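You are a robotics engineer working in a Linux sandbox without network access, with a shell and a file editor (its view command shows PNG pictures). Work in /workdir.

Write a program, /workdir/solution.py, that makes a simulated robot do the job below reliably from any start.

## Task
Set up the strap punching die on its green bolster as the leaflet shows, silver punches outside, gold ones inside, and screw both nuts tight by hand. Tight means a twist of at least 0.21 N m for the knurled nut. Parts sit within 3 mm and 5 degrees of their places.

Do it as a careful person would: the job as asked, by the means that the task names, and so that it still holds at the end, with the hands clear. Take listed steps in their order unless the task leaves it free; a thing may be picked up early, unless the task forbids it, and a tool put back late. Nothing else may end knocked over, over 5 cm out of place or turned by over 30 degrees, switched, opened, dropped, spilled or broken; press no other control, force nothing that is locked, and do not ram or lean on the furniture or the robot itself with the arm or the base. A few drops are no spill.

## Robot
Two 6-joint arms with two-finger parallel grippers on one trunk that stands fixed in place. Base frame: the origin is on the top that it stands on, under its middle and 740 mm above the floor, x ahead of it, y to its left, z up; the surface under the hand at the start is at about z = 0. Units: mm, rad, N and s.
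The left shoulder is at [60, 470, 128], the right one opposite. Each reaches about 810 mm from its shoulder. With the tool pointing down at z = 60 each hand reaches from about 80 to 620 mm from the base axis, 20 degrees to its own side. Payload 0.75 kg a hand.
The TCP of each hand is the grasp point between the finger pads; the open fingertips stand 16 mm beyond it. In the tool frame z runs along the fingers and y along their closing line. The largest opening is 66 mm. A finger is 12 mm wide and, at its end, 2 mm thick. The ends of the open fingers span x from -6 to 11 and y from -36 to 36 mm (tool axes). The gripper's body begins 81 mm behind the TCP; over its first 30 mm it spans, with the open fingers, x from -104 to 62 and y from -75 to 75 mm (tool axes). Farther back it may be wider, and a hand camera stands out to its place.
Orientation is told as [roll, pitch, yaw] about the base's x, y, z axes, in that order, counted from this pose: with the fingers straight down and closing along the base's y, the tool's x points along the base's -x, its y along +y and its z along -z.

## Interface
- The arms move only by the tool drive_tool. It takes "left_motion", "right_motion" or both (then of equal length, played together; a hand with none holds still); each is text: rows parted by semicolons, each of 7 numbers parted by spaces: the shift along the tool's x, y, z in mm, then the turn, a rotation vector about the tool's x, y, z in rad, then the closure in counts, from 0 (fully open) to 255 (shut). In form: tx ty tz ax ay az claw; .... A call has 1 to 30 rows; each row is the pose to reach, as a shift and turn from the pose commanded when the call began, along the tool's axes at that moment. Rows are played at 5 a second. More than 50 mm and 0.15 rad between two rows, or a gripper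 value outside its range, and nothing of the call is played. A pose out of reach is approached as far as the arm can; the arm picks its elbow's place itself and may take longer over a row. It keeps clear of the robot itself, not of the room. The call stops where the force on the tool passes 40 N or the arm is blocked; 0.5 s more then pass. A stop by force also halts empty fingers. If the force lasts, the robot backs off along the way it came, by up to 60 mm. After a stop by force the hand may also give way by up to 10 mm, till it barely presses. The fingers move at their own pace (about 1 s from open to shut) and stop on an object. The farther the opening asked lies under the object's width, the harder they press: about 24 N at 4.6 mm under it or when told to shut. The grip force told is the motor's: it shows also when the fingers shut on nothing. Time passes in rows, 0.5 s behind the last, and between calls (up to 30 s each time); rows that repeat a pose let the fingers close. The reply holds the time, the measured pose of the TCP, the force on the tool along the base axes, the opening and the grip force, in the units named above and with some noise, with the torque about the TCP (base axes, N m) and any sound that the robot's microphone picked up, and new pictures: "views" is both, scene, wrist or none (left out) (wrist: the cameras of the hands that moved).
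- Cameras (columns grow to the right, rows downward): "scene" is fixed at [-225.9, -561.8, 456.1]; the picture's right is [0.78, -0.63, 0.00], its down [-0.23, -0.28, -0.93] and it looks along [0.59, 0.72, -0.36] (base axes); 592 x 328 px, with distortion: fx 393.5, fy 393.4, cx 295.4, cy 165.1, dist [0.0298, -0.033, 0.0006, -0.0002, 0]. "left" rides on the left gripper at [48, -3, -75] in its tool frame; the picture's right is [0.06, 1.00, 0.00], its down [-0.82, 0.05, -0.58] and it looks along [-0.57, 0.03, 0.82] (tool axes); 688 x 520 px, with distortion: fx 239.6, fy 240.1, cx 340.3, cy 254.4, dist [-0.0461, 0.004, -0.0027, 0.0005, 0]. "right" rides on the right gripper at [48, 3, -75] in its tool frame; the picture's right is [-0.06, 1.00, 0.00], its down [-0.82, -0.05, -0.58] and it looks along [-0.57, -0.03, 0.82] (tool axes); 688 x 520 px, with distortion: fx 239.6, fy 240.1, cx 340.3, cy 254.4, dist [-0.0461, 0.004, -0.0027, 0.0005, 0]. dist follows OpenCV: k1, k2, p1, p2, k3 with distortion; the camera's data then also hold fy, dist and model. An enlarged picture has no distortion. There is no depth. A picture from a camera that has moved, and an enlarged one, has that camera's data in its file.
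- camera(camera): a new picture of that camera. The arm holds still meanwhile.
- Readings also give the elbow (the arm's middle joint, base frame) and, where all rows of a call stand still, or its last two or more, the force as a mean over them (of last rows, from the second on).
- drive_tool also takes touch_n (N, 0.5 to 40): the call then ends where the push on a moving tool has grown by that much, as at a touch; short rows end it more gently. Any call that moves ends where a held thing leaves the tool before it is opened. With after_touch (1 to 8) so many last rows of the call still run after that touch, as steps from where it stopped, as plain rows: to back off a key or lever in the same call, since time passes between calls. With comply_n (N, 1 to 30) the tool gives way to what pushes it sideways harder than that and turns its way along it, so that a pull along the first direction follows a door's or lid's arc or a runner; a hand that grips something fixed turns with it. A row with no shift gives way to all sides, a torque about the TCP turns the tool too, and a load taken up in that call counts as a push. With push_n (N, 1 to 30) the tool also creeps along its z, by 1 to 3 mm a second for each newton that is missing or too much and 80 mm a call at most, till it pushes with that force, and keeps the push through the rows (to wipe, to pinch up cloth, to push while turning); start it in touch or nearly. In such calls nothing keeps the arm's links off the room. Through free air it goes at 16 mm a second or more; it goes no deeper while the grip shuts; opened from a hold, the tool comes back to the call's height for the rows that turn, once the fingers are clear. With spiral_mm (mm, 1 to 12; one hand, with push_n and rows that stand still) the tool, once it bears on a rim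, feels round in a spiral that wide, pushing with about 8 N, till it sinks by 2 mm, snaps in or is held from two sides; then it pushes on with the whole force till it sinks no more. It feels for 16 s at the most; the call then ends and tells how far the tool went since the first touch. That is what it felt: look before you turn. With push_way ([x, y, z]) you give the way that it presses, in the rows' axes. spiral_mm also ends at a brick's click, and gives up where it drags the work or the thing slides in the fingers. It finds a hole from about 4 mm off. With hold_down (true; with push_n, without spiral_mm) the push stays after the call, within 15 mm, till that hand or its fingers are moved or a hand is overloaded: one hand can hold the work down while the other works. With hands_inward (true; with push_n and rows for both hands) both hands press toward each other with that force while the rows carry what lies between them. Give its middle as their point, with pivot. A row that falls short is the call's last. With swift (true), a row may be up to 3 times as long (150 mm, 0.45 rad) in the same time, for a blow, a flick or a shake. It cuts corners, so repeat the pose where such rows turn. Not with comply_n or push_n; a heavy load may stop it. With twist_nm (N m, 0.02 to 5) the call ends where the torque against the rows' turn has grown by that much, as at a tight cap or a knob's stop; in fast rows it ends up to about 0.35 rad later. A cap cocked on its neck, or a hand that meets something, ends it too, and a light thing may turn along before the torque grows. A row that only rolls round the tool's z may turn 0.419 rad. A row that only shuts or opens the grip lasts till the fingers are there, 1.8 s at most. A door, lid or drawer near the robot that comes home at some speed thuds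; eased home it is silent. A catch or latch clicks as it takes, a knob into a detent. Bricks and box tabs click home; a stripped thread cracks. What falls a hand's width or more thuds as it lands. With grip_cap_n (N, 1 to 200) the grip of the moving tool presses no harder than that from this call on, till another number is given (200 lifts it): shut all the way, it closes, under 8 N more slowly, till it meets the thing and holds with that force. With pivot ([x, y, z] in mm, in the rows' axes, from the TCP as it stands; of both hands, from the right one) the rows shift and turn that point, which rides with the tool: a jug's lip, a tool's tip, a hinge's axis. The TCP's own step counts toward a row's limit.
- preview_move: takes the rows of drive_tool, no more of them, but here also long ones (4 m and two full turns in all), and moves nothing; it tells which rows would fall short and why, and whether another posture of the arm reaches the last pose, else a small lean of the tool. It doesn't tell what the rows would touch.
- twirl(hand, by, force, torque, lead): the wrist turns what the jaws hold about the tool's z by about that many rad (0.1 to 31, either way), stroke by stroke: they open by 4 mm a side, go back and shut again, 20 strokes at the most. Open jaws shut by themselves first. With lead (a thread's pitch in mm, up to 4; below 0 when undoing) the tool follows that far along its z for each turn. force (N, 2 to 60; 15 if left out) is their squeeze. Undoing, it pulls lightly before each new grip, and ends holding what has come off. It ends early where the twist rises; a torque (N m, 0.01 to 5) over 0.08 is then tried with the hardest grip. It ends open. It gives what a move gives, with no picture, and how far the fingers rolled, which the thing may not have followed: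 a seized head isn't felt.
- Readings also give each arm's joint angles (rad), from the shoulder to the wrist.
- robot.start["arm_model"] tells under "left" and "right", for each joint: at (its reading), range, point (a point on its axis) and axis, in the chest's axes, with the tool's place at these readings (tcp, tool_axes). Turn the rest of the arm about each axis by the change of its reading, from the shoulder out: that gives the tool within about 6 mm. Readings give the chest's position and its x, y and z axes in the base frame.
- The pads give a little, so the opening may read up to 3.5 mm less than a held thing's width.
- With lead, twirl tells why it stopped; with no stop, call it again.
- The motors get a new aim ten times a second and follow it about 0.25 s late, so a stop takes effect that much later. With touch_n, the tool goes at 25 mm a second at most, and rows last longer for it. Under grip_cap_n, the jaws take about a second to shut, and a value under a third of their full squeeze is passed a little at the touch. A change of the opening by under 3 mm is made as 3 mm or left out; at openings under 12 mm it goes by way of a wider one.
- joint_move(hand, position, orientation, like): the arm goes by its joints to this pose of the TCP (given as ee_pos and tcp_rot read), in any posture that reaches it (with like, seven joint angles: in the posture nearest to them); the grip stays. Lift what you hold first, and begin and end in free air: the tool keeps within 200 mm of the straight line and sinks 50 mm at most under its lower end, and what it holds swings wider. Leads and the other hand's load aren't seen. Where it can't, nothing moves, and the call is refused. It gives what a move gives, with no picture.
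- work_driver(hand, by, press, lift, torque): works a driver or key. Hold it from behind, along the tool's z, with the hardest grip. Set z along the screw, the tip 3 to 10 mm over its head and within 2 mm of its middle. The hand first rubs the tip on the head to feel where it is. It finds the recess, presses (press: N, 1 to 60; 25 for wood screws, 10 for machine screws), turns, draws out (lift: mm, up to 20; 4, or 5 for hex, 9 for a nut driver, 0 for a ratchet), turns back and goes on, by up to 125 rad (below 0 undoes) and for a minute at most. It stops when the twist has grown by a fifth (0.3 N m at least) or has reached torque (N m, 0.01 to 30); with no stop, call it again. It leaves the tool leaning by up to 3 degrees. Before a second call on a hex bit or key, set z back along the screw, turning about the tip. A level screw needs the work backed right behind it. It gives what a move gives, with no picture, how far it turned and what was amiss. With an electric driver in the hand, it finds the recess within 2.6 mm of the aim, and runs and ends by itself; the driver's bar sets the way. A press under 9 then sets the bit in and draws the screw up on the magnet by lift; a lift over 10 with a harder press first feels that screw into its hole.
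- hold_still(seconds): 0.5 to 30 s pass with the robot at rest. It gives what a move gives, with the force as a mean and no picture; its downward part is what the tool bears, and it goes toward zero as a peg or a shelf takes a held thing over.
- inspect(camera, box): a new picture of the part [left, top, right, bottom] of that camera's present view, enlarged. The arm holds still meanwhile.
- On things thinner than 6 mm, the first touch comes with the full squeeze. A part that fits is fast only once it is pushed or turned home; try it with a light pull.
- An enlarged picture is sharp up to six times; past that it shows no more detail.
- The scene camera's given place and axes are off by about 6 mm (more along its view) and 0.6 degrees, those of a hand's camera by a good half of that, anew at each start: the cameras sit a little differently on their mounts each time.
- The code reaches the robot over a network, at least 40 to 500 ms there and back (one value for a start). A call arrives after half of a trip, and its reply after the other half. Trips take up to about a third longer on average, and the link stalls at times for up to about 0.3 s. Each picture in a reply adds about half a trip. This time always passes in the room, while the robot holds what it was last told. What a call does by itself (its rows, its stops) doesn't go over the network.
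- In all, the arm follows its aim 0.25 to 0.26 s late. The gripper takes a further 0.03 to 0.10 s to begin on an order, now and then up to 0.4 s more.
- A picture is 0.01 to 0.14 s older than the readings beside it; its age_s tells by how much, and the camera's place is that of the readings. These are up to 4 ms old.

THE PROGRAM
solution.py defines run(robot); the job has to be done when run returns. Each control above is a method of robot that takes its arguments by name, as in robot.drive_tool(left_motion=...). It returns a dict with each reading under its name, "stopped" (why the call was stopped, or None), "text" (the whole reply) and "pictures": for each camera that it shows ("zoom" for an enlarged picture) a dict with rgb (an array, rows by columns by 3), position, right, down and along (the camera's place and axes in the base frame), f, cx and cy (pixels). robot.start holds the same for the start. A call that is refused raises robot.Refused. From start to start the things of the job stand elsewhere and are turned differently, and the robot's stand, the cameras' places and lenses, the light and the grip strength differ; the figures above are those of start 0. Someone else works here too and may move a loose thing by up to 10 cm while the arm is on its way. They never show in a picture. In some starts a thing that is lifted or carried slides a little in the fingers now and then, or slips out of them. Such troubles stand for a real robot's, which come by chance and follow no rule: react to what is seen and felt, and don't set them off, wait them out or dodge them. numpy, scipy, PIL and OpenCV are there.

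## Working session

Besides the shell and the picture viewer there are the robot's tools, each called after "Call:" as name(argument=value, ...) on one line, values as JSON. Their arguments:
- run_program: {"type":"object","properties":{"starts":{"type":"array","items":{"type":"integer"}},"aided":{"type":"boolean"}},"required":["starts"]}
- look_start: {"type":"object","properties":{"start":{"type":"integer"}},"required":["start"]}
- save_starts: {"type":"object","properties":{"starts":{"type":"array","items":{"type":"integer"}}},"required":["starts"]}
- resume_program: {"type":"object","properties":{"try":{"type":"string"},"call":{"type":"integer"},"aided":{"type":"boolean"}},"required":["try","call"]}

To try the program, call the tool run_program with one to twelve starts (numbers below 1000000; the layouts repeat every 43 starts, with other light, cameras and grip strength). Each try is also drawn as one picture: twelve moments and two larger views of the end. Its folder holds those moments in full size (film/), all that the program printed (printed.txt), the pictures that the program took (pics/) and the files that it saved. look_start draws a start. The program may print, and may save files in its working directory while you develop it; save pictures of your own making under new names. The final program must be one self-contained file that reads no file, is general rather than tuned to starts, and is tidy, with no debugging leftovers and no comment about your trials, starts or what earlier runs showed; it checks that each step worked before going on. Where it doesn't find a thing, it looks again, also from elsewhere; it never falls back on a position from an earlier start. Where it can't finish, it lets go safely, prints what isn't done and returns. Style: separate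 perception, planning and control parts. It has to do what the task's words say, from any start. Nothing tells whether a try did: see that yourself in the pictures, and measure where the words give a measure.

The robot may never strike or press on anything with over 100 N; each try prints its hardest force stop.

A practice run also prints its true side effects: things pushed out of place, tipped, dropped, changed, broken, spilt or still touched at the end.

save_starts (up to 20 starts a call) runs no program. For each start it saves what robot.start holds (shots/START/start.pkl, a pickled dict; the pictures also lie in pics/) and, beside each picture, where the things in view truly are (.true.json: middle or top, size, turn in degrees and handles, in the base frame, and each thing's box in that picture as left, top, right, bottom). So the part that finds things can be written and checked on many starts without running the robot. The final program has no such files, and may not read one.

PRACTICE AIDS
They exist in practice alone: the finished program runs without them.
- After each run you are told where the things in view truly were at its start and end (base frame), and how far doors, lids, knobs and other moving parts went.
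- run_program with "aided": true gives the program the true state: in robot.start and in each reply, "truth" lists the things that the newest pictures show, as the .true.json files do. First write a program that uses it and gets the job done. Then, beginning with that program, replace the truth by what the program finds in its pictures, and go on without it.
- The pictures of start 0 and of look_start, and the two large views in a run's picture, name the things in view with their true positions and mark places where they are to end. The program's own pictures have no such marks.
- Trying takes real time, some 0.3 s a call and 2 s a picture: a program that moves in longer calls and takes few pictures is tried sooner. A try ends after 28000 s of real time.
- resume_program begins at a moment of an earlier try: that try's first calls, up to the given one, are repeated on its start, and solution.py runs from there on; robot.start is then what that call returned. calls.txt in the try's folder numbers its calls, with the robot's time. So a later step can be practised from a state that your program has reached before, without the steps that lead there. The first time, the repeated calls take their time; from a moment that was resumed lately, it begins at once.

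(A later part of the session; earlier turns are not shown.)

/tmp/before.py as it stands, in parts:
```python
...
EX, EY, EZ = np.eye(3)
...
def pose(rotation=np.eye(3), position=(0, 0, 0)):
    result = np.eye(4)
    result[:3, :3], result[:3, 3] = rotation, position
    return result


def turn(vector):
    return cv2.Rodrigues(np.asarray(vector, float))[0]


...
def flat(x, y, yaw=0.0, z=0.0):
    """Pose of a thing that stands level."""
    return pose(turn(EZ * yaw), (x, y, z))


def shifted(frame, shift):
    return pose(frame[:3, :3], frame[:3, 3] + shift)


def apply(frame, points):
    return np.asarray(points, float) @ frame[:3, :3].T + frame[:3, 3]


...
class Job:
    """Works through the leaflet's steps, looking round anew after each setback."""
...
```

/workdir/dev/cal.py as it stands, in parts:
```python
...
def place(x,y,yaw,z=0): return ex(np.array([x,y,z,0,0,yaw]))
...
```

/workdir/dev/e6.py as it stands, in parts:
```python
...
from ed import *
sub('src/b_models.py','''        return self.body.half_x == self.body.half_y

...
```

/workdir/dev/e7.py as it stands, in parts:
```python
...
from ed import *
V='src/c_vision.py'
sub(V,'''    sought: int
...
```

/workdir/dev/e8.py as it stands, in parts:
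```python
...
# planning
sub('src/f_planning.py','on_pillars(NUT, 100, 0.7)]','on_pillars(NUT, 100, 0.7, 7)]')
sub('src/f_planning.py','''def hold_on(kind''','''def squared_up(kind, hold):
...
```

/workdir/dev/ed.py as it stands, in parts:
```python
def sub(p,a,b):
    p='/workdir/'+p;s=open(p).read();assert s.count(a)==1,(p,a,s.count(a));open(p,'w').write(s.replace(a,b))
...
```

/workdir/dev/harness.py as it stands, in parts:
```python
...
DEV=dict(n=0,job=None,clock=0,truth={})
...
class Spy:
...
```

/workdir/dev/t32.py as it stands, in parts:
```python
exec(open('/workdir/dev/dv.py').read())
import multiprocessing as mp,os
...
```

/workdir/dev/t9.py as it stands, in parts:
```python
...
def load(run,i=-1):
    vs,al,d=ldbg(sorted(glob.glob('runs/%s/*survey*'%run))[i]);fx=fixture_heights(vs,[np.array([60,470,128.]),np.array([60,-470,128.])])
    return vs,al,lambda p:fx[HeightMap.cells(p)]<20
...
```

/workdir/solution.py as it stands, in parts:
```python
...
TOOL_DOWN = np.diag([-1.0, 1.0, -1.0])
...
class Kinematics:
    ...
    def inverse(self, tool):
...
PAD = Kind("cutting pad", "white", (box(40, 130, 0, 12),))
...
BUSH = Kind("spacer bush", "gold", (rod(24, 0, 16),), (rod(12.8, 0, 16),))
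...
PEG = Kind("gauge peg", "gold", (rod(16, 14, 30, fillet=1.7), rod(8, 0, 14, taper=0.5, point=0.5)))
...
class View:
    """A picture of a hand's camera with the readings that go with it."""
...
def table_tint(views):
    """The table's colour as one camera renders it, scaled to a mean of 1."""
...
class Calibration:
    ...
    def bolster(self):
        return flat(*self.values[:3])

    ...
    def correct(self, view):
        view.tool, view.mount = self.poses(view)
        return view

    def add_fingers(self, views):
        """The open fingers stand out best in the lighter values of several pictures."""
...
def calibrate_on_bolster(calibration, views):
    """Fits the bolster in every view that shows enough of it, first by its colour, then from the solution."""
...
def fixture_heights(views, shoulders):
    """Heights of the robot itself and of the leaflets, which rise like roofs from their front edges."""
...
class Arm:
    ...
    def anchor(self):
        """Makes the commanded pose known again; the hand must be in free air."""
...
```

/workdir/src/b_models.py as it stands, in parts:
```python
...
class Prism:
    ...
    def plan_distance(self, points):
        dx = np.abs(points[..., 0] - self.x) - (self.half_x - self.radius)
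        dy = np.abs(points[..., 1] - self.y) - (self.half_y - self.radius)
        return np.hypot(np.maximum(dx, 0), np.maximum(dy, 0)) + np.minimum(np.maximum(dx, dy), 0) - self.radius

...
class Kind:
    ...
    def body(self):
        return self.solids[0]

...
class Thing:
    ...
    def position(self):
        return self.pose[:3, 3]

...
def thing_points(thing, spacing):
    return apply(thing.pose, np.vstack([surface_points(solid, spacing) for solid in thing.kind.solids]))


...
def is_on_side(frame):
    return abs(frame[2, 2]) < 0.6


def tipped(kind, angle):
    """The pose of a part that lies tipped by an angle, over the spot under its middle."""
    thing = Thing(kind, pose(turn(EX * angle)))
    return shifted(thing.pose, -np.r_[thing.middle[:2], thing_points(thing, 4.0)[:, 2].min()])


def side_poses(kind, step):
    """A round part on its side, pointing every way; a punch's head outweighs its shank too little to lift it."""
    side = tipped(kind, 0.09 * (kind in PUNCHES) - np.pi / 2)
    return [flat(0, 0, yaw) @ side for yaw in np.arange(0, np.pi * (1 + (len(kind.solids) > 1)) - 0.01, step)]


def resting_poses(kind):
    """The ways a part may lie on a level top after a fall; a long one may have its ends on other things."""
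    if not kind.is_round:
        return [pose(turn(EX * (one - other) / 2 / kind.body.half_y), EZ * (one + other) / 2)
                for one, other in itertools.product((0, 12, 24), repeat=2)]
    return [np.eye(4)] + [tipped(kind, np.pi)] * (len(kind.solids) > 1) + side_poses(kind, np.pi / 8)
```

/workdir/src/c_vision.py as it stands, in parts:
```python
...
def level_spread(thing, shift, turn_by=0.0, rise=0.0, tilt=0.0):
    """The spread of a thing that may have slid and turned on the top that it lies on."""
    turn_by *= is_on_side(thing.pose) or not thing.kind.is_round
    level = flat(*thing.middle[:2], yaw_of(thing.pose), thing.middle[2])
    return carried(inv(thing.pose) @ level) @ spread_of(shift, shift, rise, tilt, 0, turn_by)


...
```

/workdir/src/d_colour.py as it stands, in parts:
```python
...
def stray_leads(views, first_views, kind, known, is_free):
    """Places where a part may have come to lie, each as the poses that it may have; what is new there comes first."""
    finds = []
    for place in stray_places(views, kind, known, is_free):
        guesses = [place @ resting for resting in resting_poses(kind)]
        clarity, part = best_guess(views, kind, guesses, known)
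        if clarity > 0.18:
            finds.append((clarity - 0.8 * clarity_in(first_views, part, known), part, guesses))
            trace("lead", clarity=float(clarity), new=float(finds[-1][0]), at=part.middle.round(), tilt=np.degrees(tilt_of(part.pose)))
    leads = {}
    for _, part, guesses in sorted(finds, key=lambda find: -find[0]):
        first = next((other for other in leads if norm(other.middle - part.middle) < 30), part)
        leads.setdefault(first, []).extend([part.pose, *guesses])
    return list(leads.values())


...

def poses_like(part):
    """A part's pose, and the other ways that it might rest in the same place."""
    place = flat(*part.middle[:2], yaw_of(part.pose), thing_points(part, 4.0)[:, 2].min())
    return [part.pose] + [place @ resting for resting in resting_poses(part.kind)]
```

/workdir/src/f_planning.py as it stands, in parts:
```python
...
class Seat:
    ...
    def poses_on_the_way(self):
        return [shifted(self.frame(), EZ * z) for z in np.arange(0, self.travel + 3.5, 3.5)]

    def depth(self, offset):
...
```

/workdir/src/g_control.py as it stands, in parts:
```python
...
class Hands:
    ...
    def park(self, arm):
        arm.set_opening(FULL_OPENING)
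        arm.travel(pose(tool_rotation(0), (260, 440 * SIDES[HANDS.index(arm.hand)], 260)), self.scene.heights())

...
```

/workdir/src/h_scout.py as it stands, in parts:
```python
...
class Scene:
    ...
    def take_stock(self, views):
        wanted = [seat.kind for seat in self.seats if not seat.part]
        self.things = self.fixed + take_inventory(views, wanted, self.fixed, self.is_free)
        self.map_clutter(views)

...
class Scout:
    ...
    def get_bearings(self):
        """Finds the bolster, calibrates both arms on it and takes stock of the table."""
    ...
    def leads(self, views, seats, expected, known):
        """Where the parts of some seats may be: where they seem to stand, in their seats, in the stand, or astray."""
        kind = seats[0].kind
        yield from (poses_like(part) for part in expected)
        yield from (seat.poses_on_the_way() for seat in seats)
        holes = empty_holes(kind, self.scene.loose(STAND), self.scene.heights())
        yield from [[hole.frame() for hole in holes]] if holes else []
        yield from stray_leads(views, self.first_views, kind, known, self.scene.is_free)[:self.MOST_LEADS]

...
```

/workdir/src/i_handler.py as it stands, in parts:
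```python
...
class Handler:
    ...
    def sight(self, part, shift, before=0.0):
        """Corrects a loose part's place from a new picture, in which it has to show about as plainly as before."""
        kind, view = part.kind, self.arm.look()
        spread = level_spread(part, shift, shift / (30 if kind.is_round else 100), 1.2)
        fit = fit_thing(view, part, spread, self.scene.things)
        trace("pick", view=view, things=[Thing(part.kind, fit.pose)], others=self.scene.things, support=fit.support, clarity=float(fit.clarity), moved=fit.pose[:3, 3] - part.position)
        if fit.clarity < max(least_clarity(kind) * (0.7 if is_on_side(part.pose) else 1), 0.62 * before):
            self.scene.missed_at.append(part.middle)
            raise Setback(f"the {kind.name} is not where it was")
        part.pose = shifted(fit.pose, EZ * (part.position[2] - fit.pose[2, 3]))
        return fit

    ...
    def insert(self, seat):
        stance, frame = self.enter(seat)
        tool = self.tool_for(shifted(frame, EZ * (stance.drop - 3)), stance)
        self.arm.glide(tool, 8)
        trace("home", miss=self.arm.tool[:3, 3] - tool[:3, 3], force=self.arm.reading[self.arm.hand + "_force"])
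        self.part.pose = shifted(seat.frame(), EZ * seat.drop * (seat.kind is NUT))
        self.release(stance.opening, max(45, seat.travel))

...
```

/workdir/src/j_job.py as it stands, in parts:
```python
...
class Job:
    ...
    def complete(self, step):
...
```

```bash
cd /workdir && cat dev/drop3.py dev/ed.py dev/build.py dev/final.py dev/sum.py dev/res54.py; grep -n "trace(" src/*.py | cut -c1-170
```

```text
# dev only: lets some parts fall on the way, to exercise the recovery
_carry=Handler.carry_over;_follow=Arm.follow;_call=Arm.call;_search=Scout.search
DROP=dict(rng=None,done=set(),share=None,seen=[],name=None)
NAMES={'silver punch':'wide hole punch','gold punch':'fine hole punch'}
CHANCE=dict(peg=.3,bush=.35,punch=.35,spring=.35,nut=.4,pad=.45,plate=.5,bar=.5)
def carry_over(s,station,height):
    if DROP['rng'] is None: DROP['rng']=np.random.default_rng(int(abs(DEV['start']['left_ee_pos'][0]*10+DEV['start']['right_ee_pos'][1]*1000)))
    k=s.part.kind
    if k not in DROP['done']:
        DROP['done'].add(k)
        if DROP['rng'].random()<CHANCE[k.name.split()[1]]: DROP['share']=DROP['rng'].choice([.12,.2,.28,.36,.45,.6,.8,.97]);DROP['name']=NAMES.get(k.name,k.name)
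    return _carry(s,station,height)
def follow(s,path):
    if DROP['share'] is None: return _follow(s,path)
    n=max(1,int(len(path)*DROP['share']));DROP['share']=None;_follow(s,path[:n]);s.move_fingers(s.opening+9);s.move_fingers(0)
    trace('setback',what='the DROP at %s'%s.tool[:3,3].round());s.lose_track();raise Setback('dropped on purpose')
def call(s,name,**k):
    r=_call(s,name,**k)
    for t in r.get('truth') or []:
        c=t.get('centre')
        if t['name']==DROP['name'] and c and not any(norm(np.array(c)-o)<3 for o in DROP['seen']): DROP['seen'].append(np.array(c))
    return r
def search(s,seats,attempt):
    DROP['seen']=[]
    try: _search(s,seats,attempt)
    finally: trace('truth',at=' '.join(','.join('%.0f'%x for x in c) for c in DROP['seen']))
Handler.carry_over=carry_over;Arm.follow=follow;Arm.call=call;Scout.search=search
Job.MOST_SETBACKS=6
def sub(p,a,b):
    p='/workdir/'+p;s=open(p).read();assert s.count(a)==1,(p,a,s.count(a));open(p,'w').write(s.replace(a,b))
def between(p,a,b,new):
    p='/workdir/'+p;s=open(p).read();i=s.index(a);j=s.index(b,i) if b else len(s);open(p,'w').write(s[:i]+new+s[j:])
import sys,glob
# usage: build.py [-u letters] extra files...
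a=sys.argv[1:];use=None
if a and a[0]=='-u': use=a[1];a=a[2:]
fs=[f for f in sorted(glob.glob('/workdir/src/*.py')) if use is None or f.split('/')[-1][0] in use]
open('/workdir/solution.py','w').write('\n\n'.join(open(f).read() for f in fs+a))
import ast,glob,re
s='\n\n'.join(open(f).read() for f in sorted(glob.glob('/workdir/src/*.py')))
drop=set()
def is_trace(n): return isinstance(n,ast.Expr) and isinstance(n.value,ast.Call) and getattr(n.value.func,'id','')=='trace'
for n in ast.walk(ast.parse(s)):
    if is_trace(n): drop|=set(range(n.lineno,n.end_lineno+1))
    if isinstance(n,ast.FunctionDef) and n.name=='trace': drop|=set(range(n.lineno,n.end_lineno+3))
s=''.join(l for i,l in enumerate(s.splitlines(True),1) if i not in drop)
ast.parse(s);assert not re.search(r'\btrace\b',s)
open('/workdir/solution.py','w').write(s)
import sys,re
# compact summary of a trace: one line per plan
for d in sys.argv[1:]:
    print('==',d);line=''
    for l in open('/workdir/runs/%s/trace.txt'%d):
        p=l.split();tag=p[3];g=lambda k:re.search(k+r'=(\[[^\]]*\]|\S+)',l).group(1)
        v=lambda k:[float(x) for x in g(k).strip('[]').replace(',',' ').split()]
        if tag=='plan':
            if line: print(line)
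            line='%s %s %s %s c%s'%(p[0],p[2],re.search(r'kind=\S+ (\S+)',l).group(1),re.sub(r"[(')\s]|ight|eft",'',l.split('how=')[1]),g('cost')[:4])+(' DRAG' if 'drag=True' in l else '')+(' tilt'+g('tilts') if 'tilts=[' in l and max(v('tilts'))>20 else '')+' '
        elif tag=='pick': line+='p%.0f'%(float(g('clarity'))*9.9//1)
        elif tag=='hand': line+='h%.0f'%(float(g('support'))*9.9//1)
        elif tag=='line': line+='L'
        elif tag=='dip': line+=' d%.1f '%float(g('depth'))
        elif tag=='home': line+='H%.0f/%.0f'%(v('miss')[2],sum(x*x for x in v('force'))**.5)
        elif tag=='check': o=v('off');line+=' ck%.2f(%.1f,%.1f,%.1f)'%(float(g('clarity')),*o[:3])
        elif tag=='nut': line+=' n%.1f'%v('at')[2]
        elif tag=='stroke' and 'stopped=None' not in l: line+='!'
        elif tag=='twist': line=re.sub(r' T[-\d.]+$','',line)+' T'+g('twist')
        elif tag=='exam':
            e=' X%s@%s/%s'%(g('clarity'),g('at') if 'at=None' in l else ','.join('%.0f'%x for x in v('at')),g('tilt')[:3])
            if not line.endswith(e): line+=e
        elif tag=='truth': line+=' {%s}'%l.split('at=')[1].strip()
        elif tag=='survey': line+=' S'
        elif tag=='setback' and 'purpose' not in l: line+=' [%s:%s]'%(p[0],l.split('what=')[1].strip()[4:50])
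    print(line)
def run(robot):
    j=restore(robot,'/workdir/runs/025_start54/state_279.pkl')
    try:
        for step in j.scene.steps[:3]: j.complete(step)
        j.hands.park(j.hands.working);print('done')
    except Exception as e: print(traceback.format_exc()[-500:])
src/d_colour.py:165:    trace("found", kind=kind.name, scores=[(round(float(score), 2), *map(int, thing.position[:2])) for score, thing in found[:count + 2]])
src/d_colour.py:222:        trace("slot", empty=empty, shapes=np.array(list(shapes.values())), gold=colour_match(near, options[GOLD_PUNCH]), at=options[PEG].position)
src/d_colour.py:299:            trace("lead", clarity=float(clarity), new=float(finds[-1][0]), at=part.middle.round(), tilt=np.degrees(tilt_of(part.pose)))
src/g_control.py:105:    def retrace(self, orders):
src/g_control.py:118:                self.retrace([self.command, *batch])
src/h_scout.py:95:        trace("survey", views=views)
src/h_scout.py:107:        for view in views: trace("exam", view=view, things=[part] if part else [], others=known, clarity=float(clarity), at=part and part.middle, tilt=
src/h_scout.py:125:        trace("survey", views=views)
src/i_handler.py:31:        trace("pick", view=view, things=[Thing(part.kind, fit.pose)], others=self.scene.things, support=fit.support, clarity=float(fit.clarity), moved
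src/i_handler.py:49:        trace("down", miss=arm.tool[:3, 3] - tool[:3, 3])
src/i_handler.py:55:        trace("grip", opening=self.arm.opening, miss=self.arm.tool[:3, 3] - tool[:3, 3])
src/i_handler.py:78:        trace("hand", view=close, things=[Thing(kind, fit.pose)], support=fit.support, sought=fit.sought, hold=None,
src/i_handler.py:151:        trace("seat", view=view, things=[Thing(seat.base.kind, base)], others=things, off=seat.frame(base)[:3, 3] - seat.frame()[:3, 3])
src/i_handler.py:169:            trace("line", error=error, miss=miss * [1, 1, 1, 57, 57, 57], dq=(arm.aim - arm.angles) * 1000)
src/i_handler.py:184:            trace("dip", depth=-99.0 if depth is None else depth, at=offset[:3, 3], tilt=np.degrees(tilt_of(offset)), force=arm.reading[arm.hand + "_
src/i_handler.py:217:        trace("home", miss=self.arm.tool[:3, 3] - tool[:3, 3], force=self.arm.reading[self.arm.hand + "_force"])
src/i_handler.py:228:        trace("check", view=view, things=[Thing(kind, fit.pose)], others=self.scene.things, support=fit.support, clarity=float(fit.clarity),
src/i_handler.py:245:        trace("nut", view=view, things=[Thing(NUT, fit.pose)], support=fit.support, at=fit.pose[:3, 3] - frame[:3, 3])
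src/i_handler.py:252:            trace("miss", miss=(goal - arm.tool)[:3, 3])
src/i_handler.py:267:            trace("twist", twist=arm.twist, lag=(arm.aim[5] - arm.angles[5]) * 1000, roll=arm.angles[5] * 1000, at=arm.tool[:3, 3], w=arm.opening)
src/i_handler.py:284:            trace("stroke", stopped=stopped, roll=arm.angles[5], at=arm.tool[:3, 3], twist=arm.twist)
src/j_job.py:6:def trace(*a, **k):
src/j_job.py:36:        trace("plan", kind="screw nut", y=seat.y, cost=stance.cost if stance else 99.0, how=stance and stance.hand)
src/j_job.py:51:        trace("plan", kind=part.kind.name, y=seat.y, cost=leg.cost, to=leg.end and leg.end.pose[:3, 3], drag=leg.dragged, tilts=leg.end and np.degrees([ti
src/j_job.py:77:                trace("setback", what=str(setback))
```

```bash
cd /workdir && cat > /tmp/e.py <<'EOF'
import sys;sys.path.insert(0,'/workdir/dev')
from ed import sub,between
sub('src/b_models.py','''def tipped(kind, angle):''','''def is_slanted(frame):
    return 0.15 < abs(frame[2, 2]) < 0.98


def tipped(kind, angle):''')
sub('src/b_models.py','''    return [np.eye(4)] + [tipped(kind, np.pi)] * (len(kind.solids) > 1) + side_poses(kind, np.pi / 8)
''','''    return [np.eye(4)] + [tipped(kind, np.pi)] * (len(kind.solids) > 1) + side_poses(kind, np.pi / 8)


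def tops_under(points, things):
    """The height of the table, or of the highest level thing, at the points' places."""
    tops = np.zeros(points.shape[:-1])
    for thing in things:
        local = apply(inv(thing.pose), points)
        for solid in thing.kind.solids:
            tops = np.maximum(tops, (solid.plan_distance(local) < 0) * (thing.position[2] + solid.top))
    return tops


def leaning_poses(kind, place, others):
    """The slants at which a round part over a place rests partly on other things, with its weight at a low point."""
    near = [other for other in others if other.kind.body.plan_distance(apply(inv(other.pose), place[:3, 3])) < 50]
    if not (near and kind.is_round):
        return []
    weight = np.average([(solid.bottom + solid.top) / 2 for solid in kind.solids],
                        weights=[solid.radius ** 2 * (solid.top - solid.bottom) for solid in kind.solids])
    tips = np.array([tipped(kind, -angle) for angle in np.linspace(0, np.pi, 33)])
    shapes = np.array([thing_points(Thing(kind, tip), 5.0) for tip in tips])
    poses = []
    for yaw in np.arange(0, 2 * np.pi - 0.01, np.pi / 8):
        frame = flat(*place[:2, 3], yaw)
        lifts = (tops_under(apply(frame, shapes), near) - shapes[..., 2]).max(1)
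        levels = lifts + tips[:, 2, 3] + weight * tips[:, 2, 2]
        for i in np.flatnonzero((levels[1:-1] < levels[:-2]) & (levels[1:-1] < levels[2:])) + 1:
            if is_slanted(tips[i]) and abs(lifts[i] - place[2, 3]) < 30:
                poses.append(shifted(frame @ tips[i], EZ * lifts[i]))
    return poses
''')
sub('src/c_vision.py','''    """The spread of a thing that may have slid and turned on the top that it lies on."""
    turn_by *= is_on_side(thing.pose) or not thing.kind.is_round
''','''    """The spread of a thing that may have slid and turned on the top that it lies on, or rocked where it leans."""
    if thing.kind.is_round and is_slanted(thing.pose):
        rise, tilt = max(rise, shift / 2), 0.7 * turn_by
    elif thing.kind.is_round and not is_on_side(thing.pose):
        turn_by = 0.0
''')
sub('src/d_colour.py','''        guesses = [place @ resting for resting in resting_poses(kind)]
''','''        guesses = [place @ resting for resting in resting_poses(kind)] + leaning_poses(kind, place, known)
''')
sub('src/d_colour.py','''def poses_like(part):''','''def poses_like(part, others):''')
sub('src/d_colour.py','''    return [part.pose] + [place @ resting for resting in resting_poses(part.kind)]''',
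'''    return [part.pose, *(place @ each for each in resting_poses(part.kind)), *leaning_poses(part.kind, place, others)]''')
sub('src/h_scout.py','poses_like(part) for','poses_like(part, known) for')
sub('src/f_planning.py','''        return [shifted(self.frame(), EZ * z) for z in np.arange(0, self.travel + 3.5, 3.5)]
''','''        """From the seat up to its entry, and cocked there as a part may hang after a fall."""
        straight = [shifted(self.frame(), EZ * z) for z in np.arange(0, self.travel + 3.5, 3.5)]
        tilts, count = ((0.3, 0.52, 0.74), 12) if self.kind.is_round else ((0.09,), 2)
        cocked = [self.frame() @ flat(0, 0, yaw, self.travel - 3) @ pose(turn(EX * tilt)) @ flat(0, 0, 0, -4)
                  for tilt in tilts for yaw in np.linspace(0, 2 * np.pi, count, endpoint=False)]
        return straight + cocked
''')
sub('src/i_handler.py','''        part.pose = shifted(fit.pose, EZ * (part.position[2] - fit.pose[2, 3]))''','''        part.pose = shifted(fit.pose, EZ * (part.middle - apply(fit.pose, kind.middle)))''')
EOF
python3 /tmp/e.py && cat > dev/res128.py <<'EOF'
def run(robot):
    st=pickle.load(open('/workdir/shots/128/start.pkl','rb'))
    spy=Spy(robot);spy.start=DEV['start']={**st,**robot.start,'arm_model':st['arm_model']};j=DEV['job']=Job(spy)
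    try:
        j.scout.get_bearings();sc=j.scene
        done=[s for st_ in sc.steps[:2] for s in st_]+[s for s in sc.steps[2] if s.frame()[1,3]>100]
        for s in done: s.part=Thing(s.kind,s.frame())
        sc.take_stock(j.scout.first_views)
        for step in sc.steps[:4]: j.complete(step)
        j.hands.park(j.hands.working);print('done')
    except Exception as e: print(traceback.format_exc()[-700:])
EOF
python3 dev/build.py dev/harness.py dev/res128.py && python3 -c "import solution; print('ok')"; ls shots | tr '\n' ' '
```

```text
ok
0 1 10 11 12 13 14 15 16 17 18 19 2 20 21 22 23 24 25 26 27 28 29 3 30 31 32 33 34 35 36 37 38 39 4 5 6 7 8 9 
```

Call:
save_starts(starts=[128])

```text
shots/128: start.pkl, pics/000_scene.true.json, pics/000_right.true.json, pics/000_left.true.json
```

Call:
resume_program(try="035_start128", call=280)

```text
start 128: the program ran to its end; ended at 705 s after 82 calls; force stops 0; side effects: none; picture: runs/037_start128/film.png
truly, at the start (base frame, mm): cutting pad middle [171.0, 18.0, 6.0], turned -31.0 degrees; guide plate middle [407.0, 349.0, 6.0], turned -154.0 degrees; striker bar middle [437.0, -136.0, 5.0], turned -88.0 degrees; wide hole punch middle [352.0, -134.0, 34.0], turned -86.0 degrees; fine hole punch middle [356.0, -178.0, 34.0], turned -86.0 degrees; fine hole punch middle [302.0, -138.0, 34.0], turned -86.0 degrees; wide hole punch middle [309.0, -226.0, 34.0], turned -86.0 degrees; gauge peg middle [306.0, -182.0, 45.0], turned -86.0 degrees; spacer bush middle [419.0, 254.0, 8.0], turned -81.0 degrees; die spring middle [136.0, 243.0, 20.0], turned 92.0 degrees; gauge peg middle [359.0, -222.0, 45.0], turned -86.0 degrees; spacer bush middle [245.0, -85.0, 8.0], turned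 -157.0 degrees; die spring middle [221.0, 157.0, 20.0], turned -53.0 degrees; knurled nut middle [135.0, -113.0, 8.0], turned -34.0 degrees; knurled nut middle [177.0, -177.0, 8.0], turned 67.0 degrees; punch stand middle [331.0, -180.0, 22.0], turned -86.0 degrees
truly, at the end (base frame, mm): cutting pad middle [315.0, 39.0, 24.0], turned -90.0 degrees; guide plate middle [407.0, 349.0, 6.0], turned -154.0 degrees; striker bar middle [437.0, -136.0, 5.0], turned -88.0 degrees; wide hole punch middle [352.0, -135.0, 34.0], turned -86.0 degrees; fine hole punch middle [356.0, -178.0, 34.0], turned -85.0 degrees; fine hole punch middle [302.0, -138.0, 34.0], turned -86.0 degrees; wide hole punch middle [309.0, -226.0, 34.0], turned -85.0 degrees; gauge peg middle [357.0, 0.0, 23.0], turned 60.0 degrees; spacer bush middle [315.0, 128.0, 30.0], turned -144.0 degrees; die spring middle [136.0, 243.0, 20.0], turned 92.0 degrees; gauge peg middle [357.0, 80.0, 23.0], turned -108.0 degrees; spacer bush middle [311.0, -50.0, 113.0], turned -121.0 degrees; die spring middle [221.0, 157.0, 20.0], turned -53.0 degrees; knurled nut middle [135.0, -113.0, 8.0], turned -34.0 degrees; knurled nut middle [177.0, -177.0, 8.0], turned 67.0 degrees; slotted loop middle [260.0, -370.0, 24.0], turned -1.0 degrees
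Traceback (most recent call last):
  File "solution.py", line 2497, in run
    j.scout.get_bearings();sc=j.scene
    ~~~~~~~~~~~~~~~~~~~~^^
  File "solution.py", line 1933, in get_bearings
    raise Setback("the bolster was not found")
<run_path>.Setback: the bolster was not found
```

```bash
cd /workdir && cat runs/035_start128/pics/008_left.json; ls runs/035_start128/pics | grep png | head -30 | tr '\n' ' '; cat > dev/rebuild.py <<'EOF'
import json
def pic_views(run,start,K,names):
    vs=[]
    for n in names:
        h=n.split('_')[1];d=json.load(open('/workdir/runs/%s/pics/%s.json'%(run,n)));d['rgb']=cv2.imread('/workdir/runs/%s/pics/%s.png'%(run,n))[...,::-1].copy()
        T0=pose(Rotation.from_euler('xyz',start[h+'_tcp_rot']).as_matrix()@TOOL_DOWN,start[h+'_ee_pos'])
        m=View(start['pictures'][h],h,None,T0,66).told_mount
        u,_,vt=np.linalg.svd(np.c_[d['right'],d['down'],d['along']]);T=pose(u@vt,d['position'])@inv(m)
        vs.append(View(d,h,K[h].inverse(T),T,66.0))
    return vs
def rebuild(robot,run,num):
    st=pickle.load(open('/workdir/shots/%d/start.pkl'%num,'rb'))
    spy=Spy(robot);spy.start=DEV['start']={**st,**robot.start,'arm_model':st['arm_model']};j=DEV['job']=Job(spy);C=j.scout.calibration;sc=j.scene
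    names=[os.path.basename(f)[:-4] for f in sorted(glob.glob('/workdir/runs/%s/pics/*.png'%run))][3:25]
    vs=pic_views(run,st,j.planner.kinematics,names)
    for h,w in(('left',vs[:6]),('right',vs[6:12])):
        C.add_fingers(w);j.hands.arms[h].tint=table_tint([C.correct(v) for v in w])
    for v in vs: v.tint=j.hands.arms[v.hand].tint
    calibrate_on_bolster(C,vs[:12]);calibrate_on_bolster(C,vs);j.scout.first_views=vs;sc.bolster.pose=C.bolster
    sc.fixtures=fixture_heights(vs,[k.shoulder for k in j.planner.kinematics.values()]);sc.take_stock(vs)
    return j
EOF
cat > dev/res128.py <<'EOF'
def run(robot):
    try:
        j=rebuild(robot,'035_start128',128);sc=j.scene
        for a in j.hands.arms.values(): a.anchor()
        j.hands.working=j.hands.arms['right']
        done=[s for st_ in sc.steps[:2] for s in st_]+[s for s in sc.steps[2] if s.frame()[1,3]>100]
        for s in done: s.part=Thing(s.kind,s.frame())
        sc.things=sc.fixed+[t for t in sc.things[1:] if t.kind not in(PAD,PEG,BUSH)]
        for step in sc.steps[:4]: j.complete(step)
        j.hands.park(j.hands.working);print('done')
    except Exception as e: print(traceback.format_exc()[-700:])
EOF
python3 dev/build.py dev/harness.py dev/rebuild.py dev/res128.py && cd /tmp && python3 -c "
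import sys;sys.path.insert(0,'/workdir')
from solution import *
class R: start={};Refused=Exception
j=rebuild(R,'035_start128',128)
for t in j.scene.things: print(t.kind.name,t.middle)
"
```

```text
{"position": [197.5, 386.8, 331.8], "right": [-0.0552, 0.9984, 0.0123], "down": [0.9166, 0.0457, 0.3972], "along": [0.396, 0.0332, -0.9177], "f": 239.6, "cx": 340.3, "cy": 254.4, "fy": 240.1, "dist": [-0.0461, 0.004, -0.0027, 0.0005, 0], "model": "radial", "age_s": 0.052}000_left.png 000_right.png 000_scene.png 008_left.png 010_left.png 013_left.png 015_left.png 017_left.png 020_left.png 024_right.png 026_right.png 029_right.png 031_right.png 033_right.png 036_right.png 039_right.png 043_right.png 047_right.png 049_right.png 052_right.png 059_left.png 063_left.png 068_left.png 072_left.png 076_left.png 080_left.png 083_left.png 086_left.png 089_left.png 095_left.png bolster [311.06  43.11  11.  ]
punch stand [ 328.8  -176.55   22.  ]
silver punch [ 307.82 -222.6    53.  ]
gauge peg [ 303.9  -178.78   52.  ]
gold punch [ 299.98 -134.95   53.  ]
gauge peg [ 357.62 -218.14   52.  ]
gold punch [ 353.7  -174.32   53.  ]
silver punch [ 349.78 -130.49   53.  ]
guide plate [400.37 354.15   6.  ]
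cutting pad [167.07  20.3    6.  ]
striker bar [ 434.48 -131.6     5.  ]
die spring [216.12 158.71  20.  ]
die spring [130.23 243.49  20.  ]
spacer bush [413.76 258.4    8.  ]
spacer bush [242.58 -81.99   8.  ]
knurled nut [ 174.38 -175.1     9.25]
knurled nut [ 133.23 -111.06    9.25]
```

Call:
resume_program(try="035_start128", call=280)

```text
start 128: the program ran to its end; ended at 813 s after 118 calls; force stops 0; side effects: none; picture: runs/038_start128/film.png
truly, at the start (base frame, mm): cutting pad middle [171.0, 18.0, 6.0], turned -31.0 degrees; guide plate middle [407.0, 349.0, 6.0], turned -154.0 degrees; striker bar middle [437.0, -136.0, 5.0], turned -88.0 degrees; wide hole punch middle [352.0, -134.0, 34.0], turned -86.0 degrees; fine hole punch middle [356.0, -178.0, 34.0], turned -86.0 degrees; fine hole punch middle [302.0, -138.0, 34.0], turned -86.0 degrees; wide hole punch middle [309.0, -226.0, 34.0], turned -86.0 degrees; gauge peg middle [306.0, -182.0, 45.0], turned -86.0 degrees; spacer bush middle [419.0, 254.0, 8.0], turned -81.0 degrees; die spring middle [136.0, 243.0, 20.0], turned 92.0 degrees; gauge peg middle [359.0, -222.0, 45.0], turned -86.0 degrees; spacer bush middle [245.0, -85.0, 8.0], turned -157.0 degrees; die spring middle [221.0, 157.0, 20.0], turned -53.0 degrees; knurled nut middle [135.0, -113.0, 8.0], turned -34.0 degrees; knurled nut middle [177.0, -177.0, 8.0], turned 67.0 degrees; punch stand middle [331.0, -180.0, 22.0], turned -86.0 degrees
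truly, at the end (base frame, mm): cutting pad middle [315.0, 39.0, 24.0], turned -90.0 degrees; guide plate middle [315.0, 40.0, 44.0], turned 90.0 degrees; striker bar middle [437.0, -136.0, 5.0], turned -88.0 degrees; wide hole punch middle [352.0, -135.0, 34.0], turned -86.0 degrees; fine hole punch middle [356.0, -178.0, 34.0], turned -85.0 degrees; fine hole punch middle [302.0, -138.0, 34.0], turned -86.0 degrees; wide hole punch middle [309.0, -226.0, 34.0], turned -85.0 degrees; gauge peg middle [357.0, 0.0, 23.0], turned 60.0 degrees; spacer bush middle [315.0, 128.0, 30.0], turned -144.0 degrees; die spring middle [136.0, 243.0, 20.0], turned 92.0 degrees; gauge peg middle [357.0, 80.0, 23.0], turned -108.0 degrees; spacer bush middle [316.0, -48.0, 30.0], turned -146.0 degrees; die spring middle [221.0, 157.0, 20.0], turned -53.0 degrees; knurled nut middle [135.0, -113.0, 8.0], turned -34.0 degrees; knurled nut middle [177.0, -177.0, 8.0], turned 67.0 degrees; slotted loop middle [260.0, -430.0, 24.0], turned 1.0 degrees
Setback: no spacer bush was found
done
```

```bash
cd /workdir && python3 dev/sum.py 038_start128; grep -E "exam|plan|pick|grip|hand" runs/038_start128/trace.txt | head -16 | cut -c1-230; ls runs/038_start128/*.pkl | head -20 | xargs -n1 basename | tr '\n' ' '
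```

```text
== 038_start128
 [14:pacer bush was found] S X0.61@308,-46,113/45.
31 t678 bush r,46 c0.44 tilt[45.  0.] p5p5p6h9h9
39 t712 bush r,0 c0.45 p6p5p5h8h7Lh8 d3.3 H4/6 ck0.60(0.5,0.1,1.3)
55 t749 plate l,0 c0.20 p7p7p7h9h7Lh7Lh7 d2.5 h7 d6.6 H4/3 ck0.80(-0.1,-0.2,-0.7)
28 c45 t678 exam clarity=0.61 at=[308.   -46.45 112.9 ] tilt=45.22
29 c45 t678 exam clarity=0.61 at=[308.   -46.45 112.9 ] tilt=45.22
30 c45 t678 exam clarity=0.61 at=[308.   -46.45 112.9 ] tilt=45.22
31 c45 t678 plan kind=spacer bush y=-88.00 cost=0.44 to=[195. -60.   0.] drag=False tilts=[45.  0.] how=('right', 46)
32 c48 t690 pick support=1.00 clarity=0.56 moved=[-0.68  1.05 -0.53]
33 c51 t695 pick support=0.93 clarity=0.57 moved=[-0.04 -0.13  0.3 ]
35 c53 t697 pick support=0.98 clarity=0.67 moved=[-0.07  0.33  0.27]
36 c54 t699 grip opening=22.80 miss=[-0.35  0.12  1.01]
37 c57 t701 hand support=0.91 sought=47 hold=None change=[-0.39  0.15 -0.32 -0.    1.92  0.01]
38 c60 t706 hand support=1.00 sought=48 hold=None change=[-0.72 -0.21  0.53 -0.1   0.25 -0.06]
39 c63 t712 plan kind=spacer bush y=-88.00 cost=0.45 to=[311.93 -44.89  22.  ] drag=False tilts=[0. 0.] how=('right', 0)
40 c65 t714 pick support=0.98 clarity=0.66 moved=[-0.27 -0.95 -0.7 ]
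41 c68 t720 pick support=0.91 clarity=0.58 moved=[ 0.16  0.23 -0.45]
43 c70 t722 pick support=0.94 clarity=0.57 moved=[-0.1  0.1  0.1]
44 c71 t724 grip opening=22.80 miss=[0.74 0.06 0.89]
45 c74 t726 hand support=0.86 sought=59 hold=None change=[-0.23 -0.04 -0.31 -0.28  0.27  0.  ]
dbg_027_survey.pkl dbg_028_exam.pkl dbg_029_exam.pkl dbg_030_exam.pkl dbg_032_pick.pkl dbg_033_pick.pkl dbg_035_pick.pkl dbg_037_hand.pkl dbg_038_hand.pkl dbg_040_pick.pkl dbg_041_pick.pkl dbg_043_pick.pkl dbg_045_hand.pkl dbg_046_hand.pkl dbg_047_seat.pkl dbg_049_hand.pkl dbg_050_seat.pkl dbg_053_seat.pkl dbg_054_check.pkl dbg_056_pick.pkl 
```

```bash
cd /workdir && sed -e 's/choice(\[.12,.2,.28,.36,.45,.6,.8,.97\])/choice([.6,.7,.78,.85,.92,1.0,1.0])/' -e 's/^CHANCE=.*/CHANCE=dict(peg=.4,bush=.4,punch=.75,spring=.5,nut=.6,pad=.25,plate=.35,bar=.5)/' -e "s/    if k not in DROP\['done'\]:/    if k not in DROP['done'] and station.seat and station.seat.base.kind is BOLSTER:/" dev/drop3.py > dev/drop4.py && diff dev/drop3.py dev/drop4.py; python3 dev/build.py dev/harness.py dev/drop4.py && python3 -c "import solution; print('ok')"
```

```text
5c5
< CHANCE=dict(peg=.3,bush=.35,punch=.35,spring=.35,nut=.4,pad=.45,plate=.5,bar=.5)
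---
> CHANCE=dict(peg=.4,bush=.4,punch=.75,spring=.5,nut=.6,pad=.25,plate=.35,bar=.5)
9c9
<     if k not in DROP['done']:
---
>     if k not in DROP['done'] and station.seat and station.seat.base.kind is BOLSTER:
11c11
<         if DROP['rng'].random()<CHANCE[k.name.split()[1]]: DROP['share']=DROP['rng'].choice([.12,.2,.28,.36,.45,.6,.8,.97]);DROP['name']=NAMES.get(k.name,k.name)
---
>         if DROP['rng'].random()<CHANCE[k.name.split()[1]]: DROP['share']=DROP['rng'].choice([.6,.7,.78,.85,.92,1.0,1.0]);DROP['name']=NAMES.get(k.name,k.name)
ok
```

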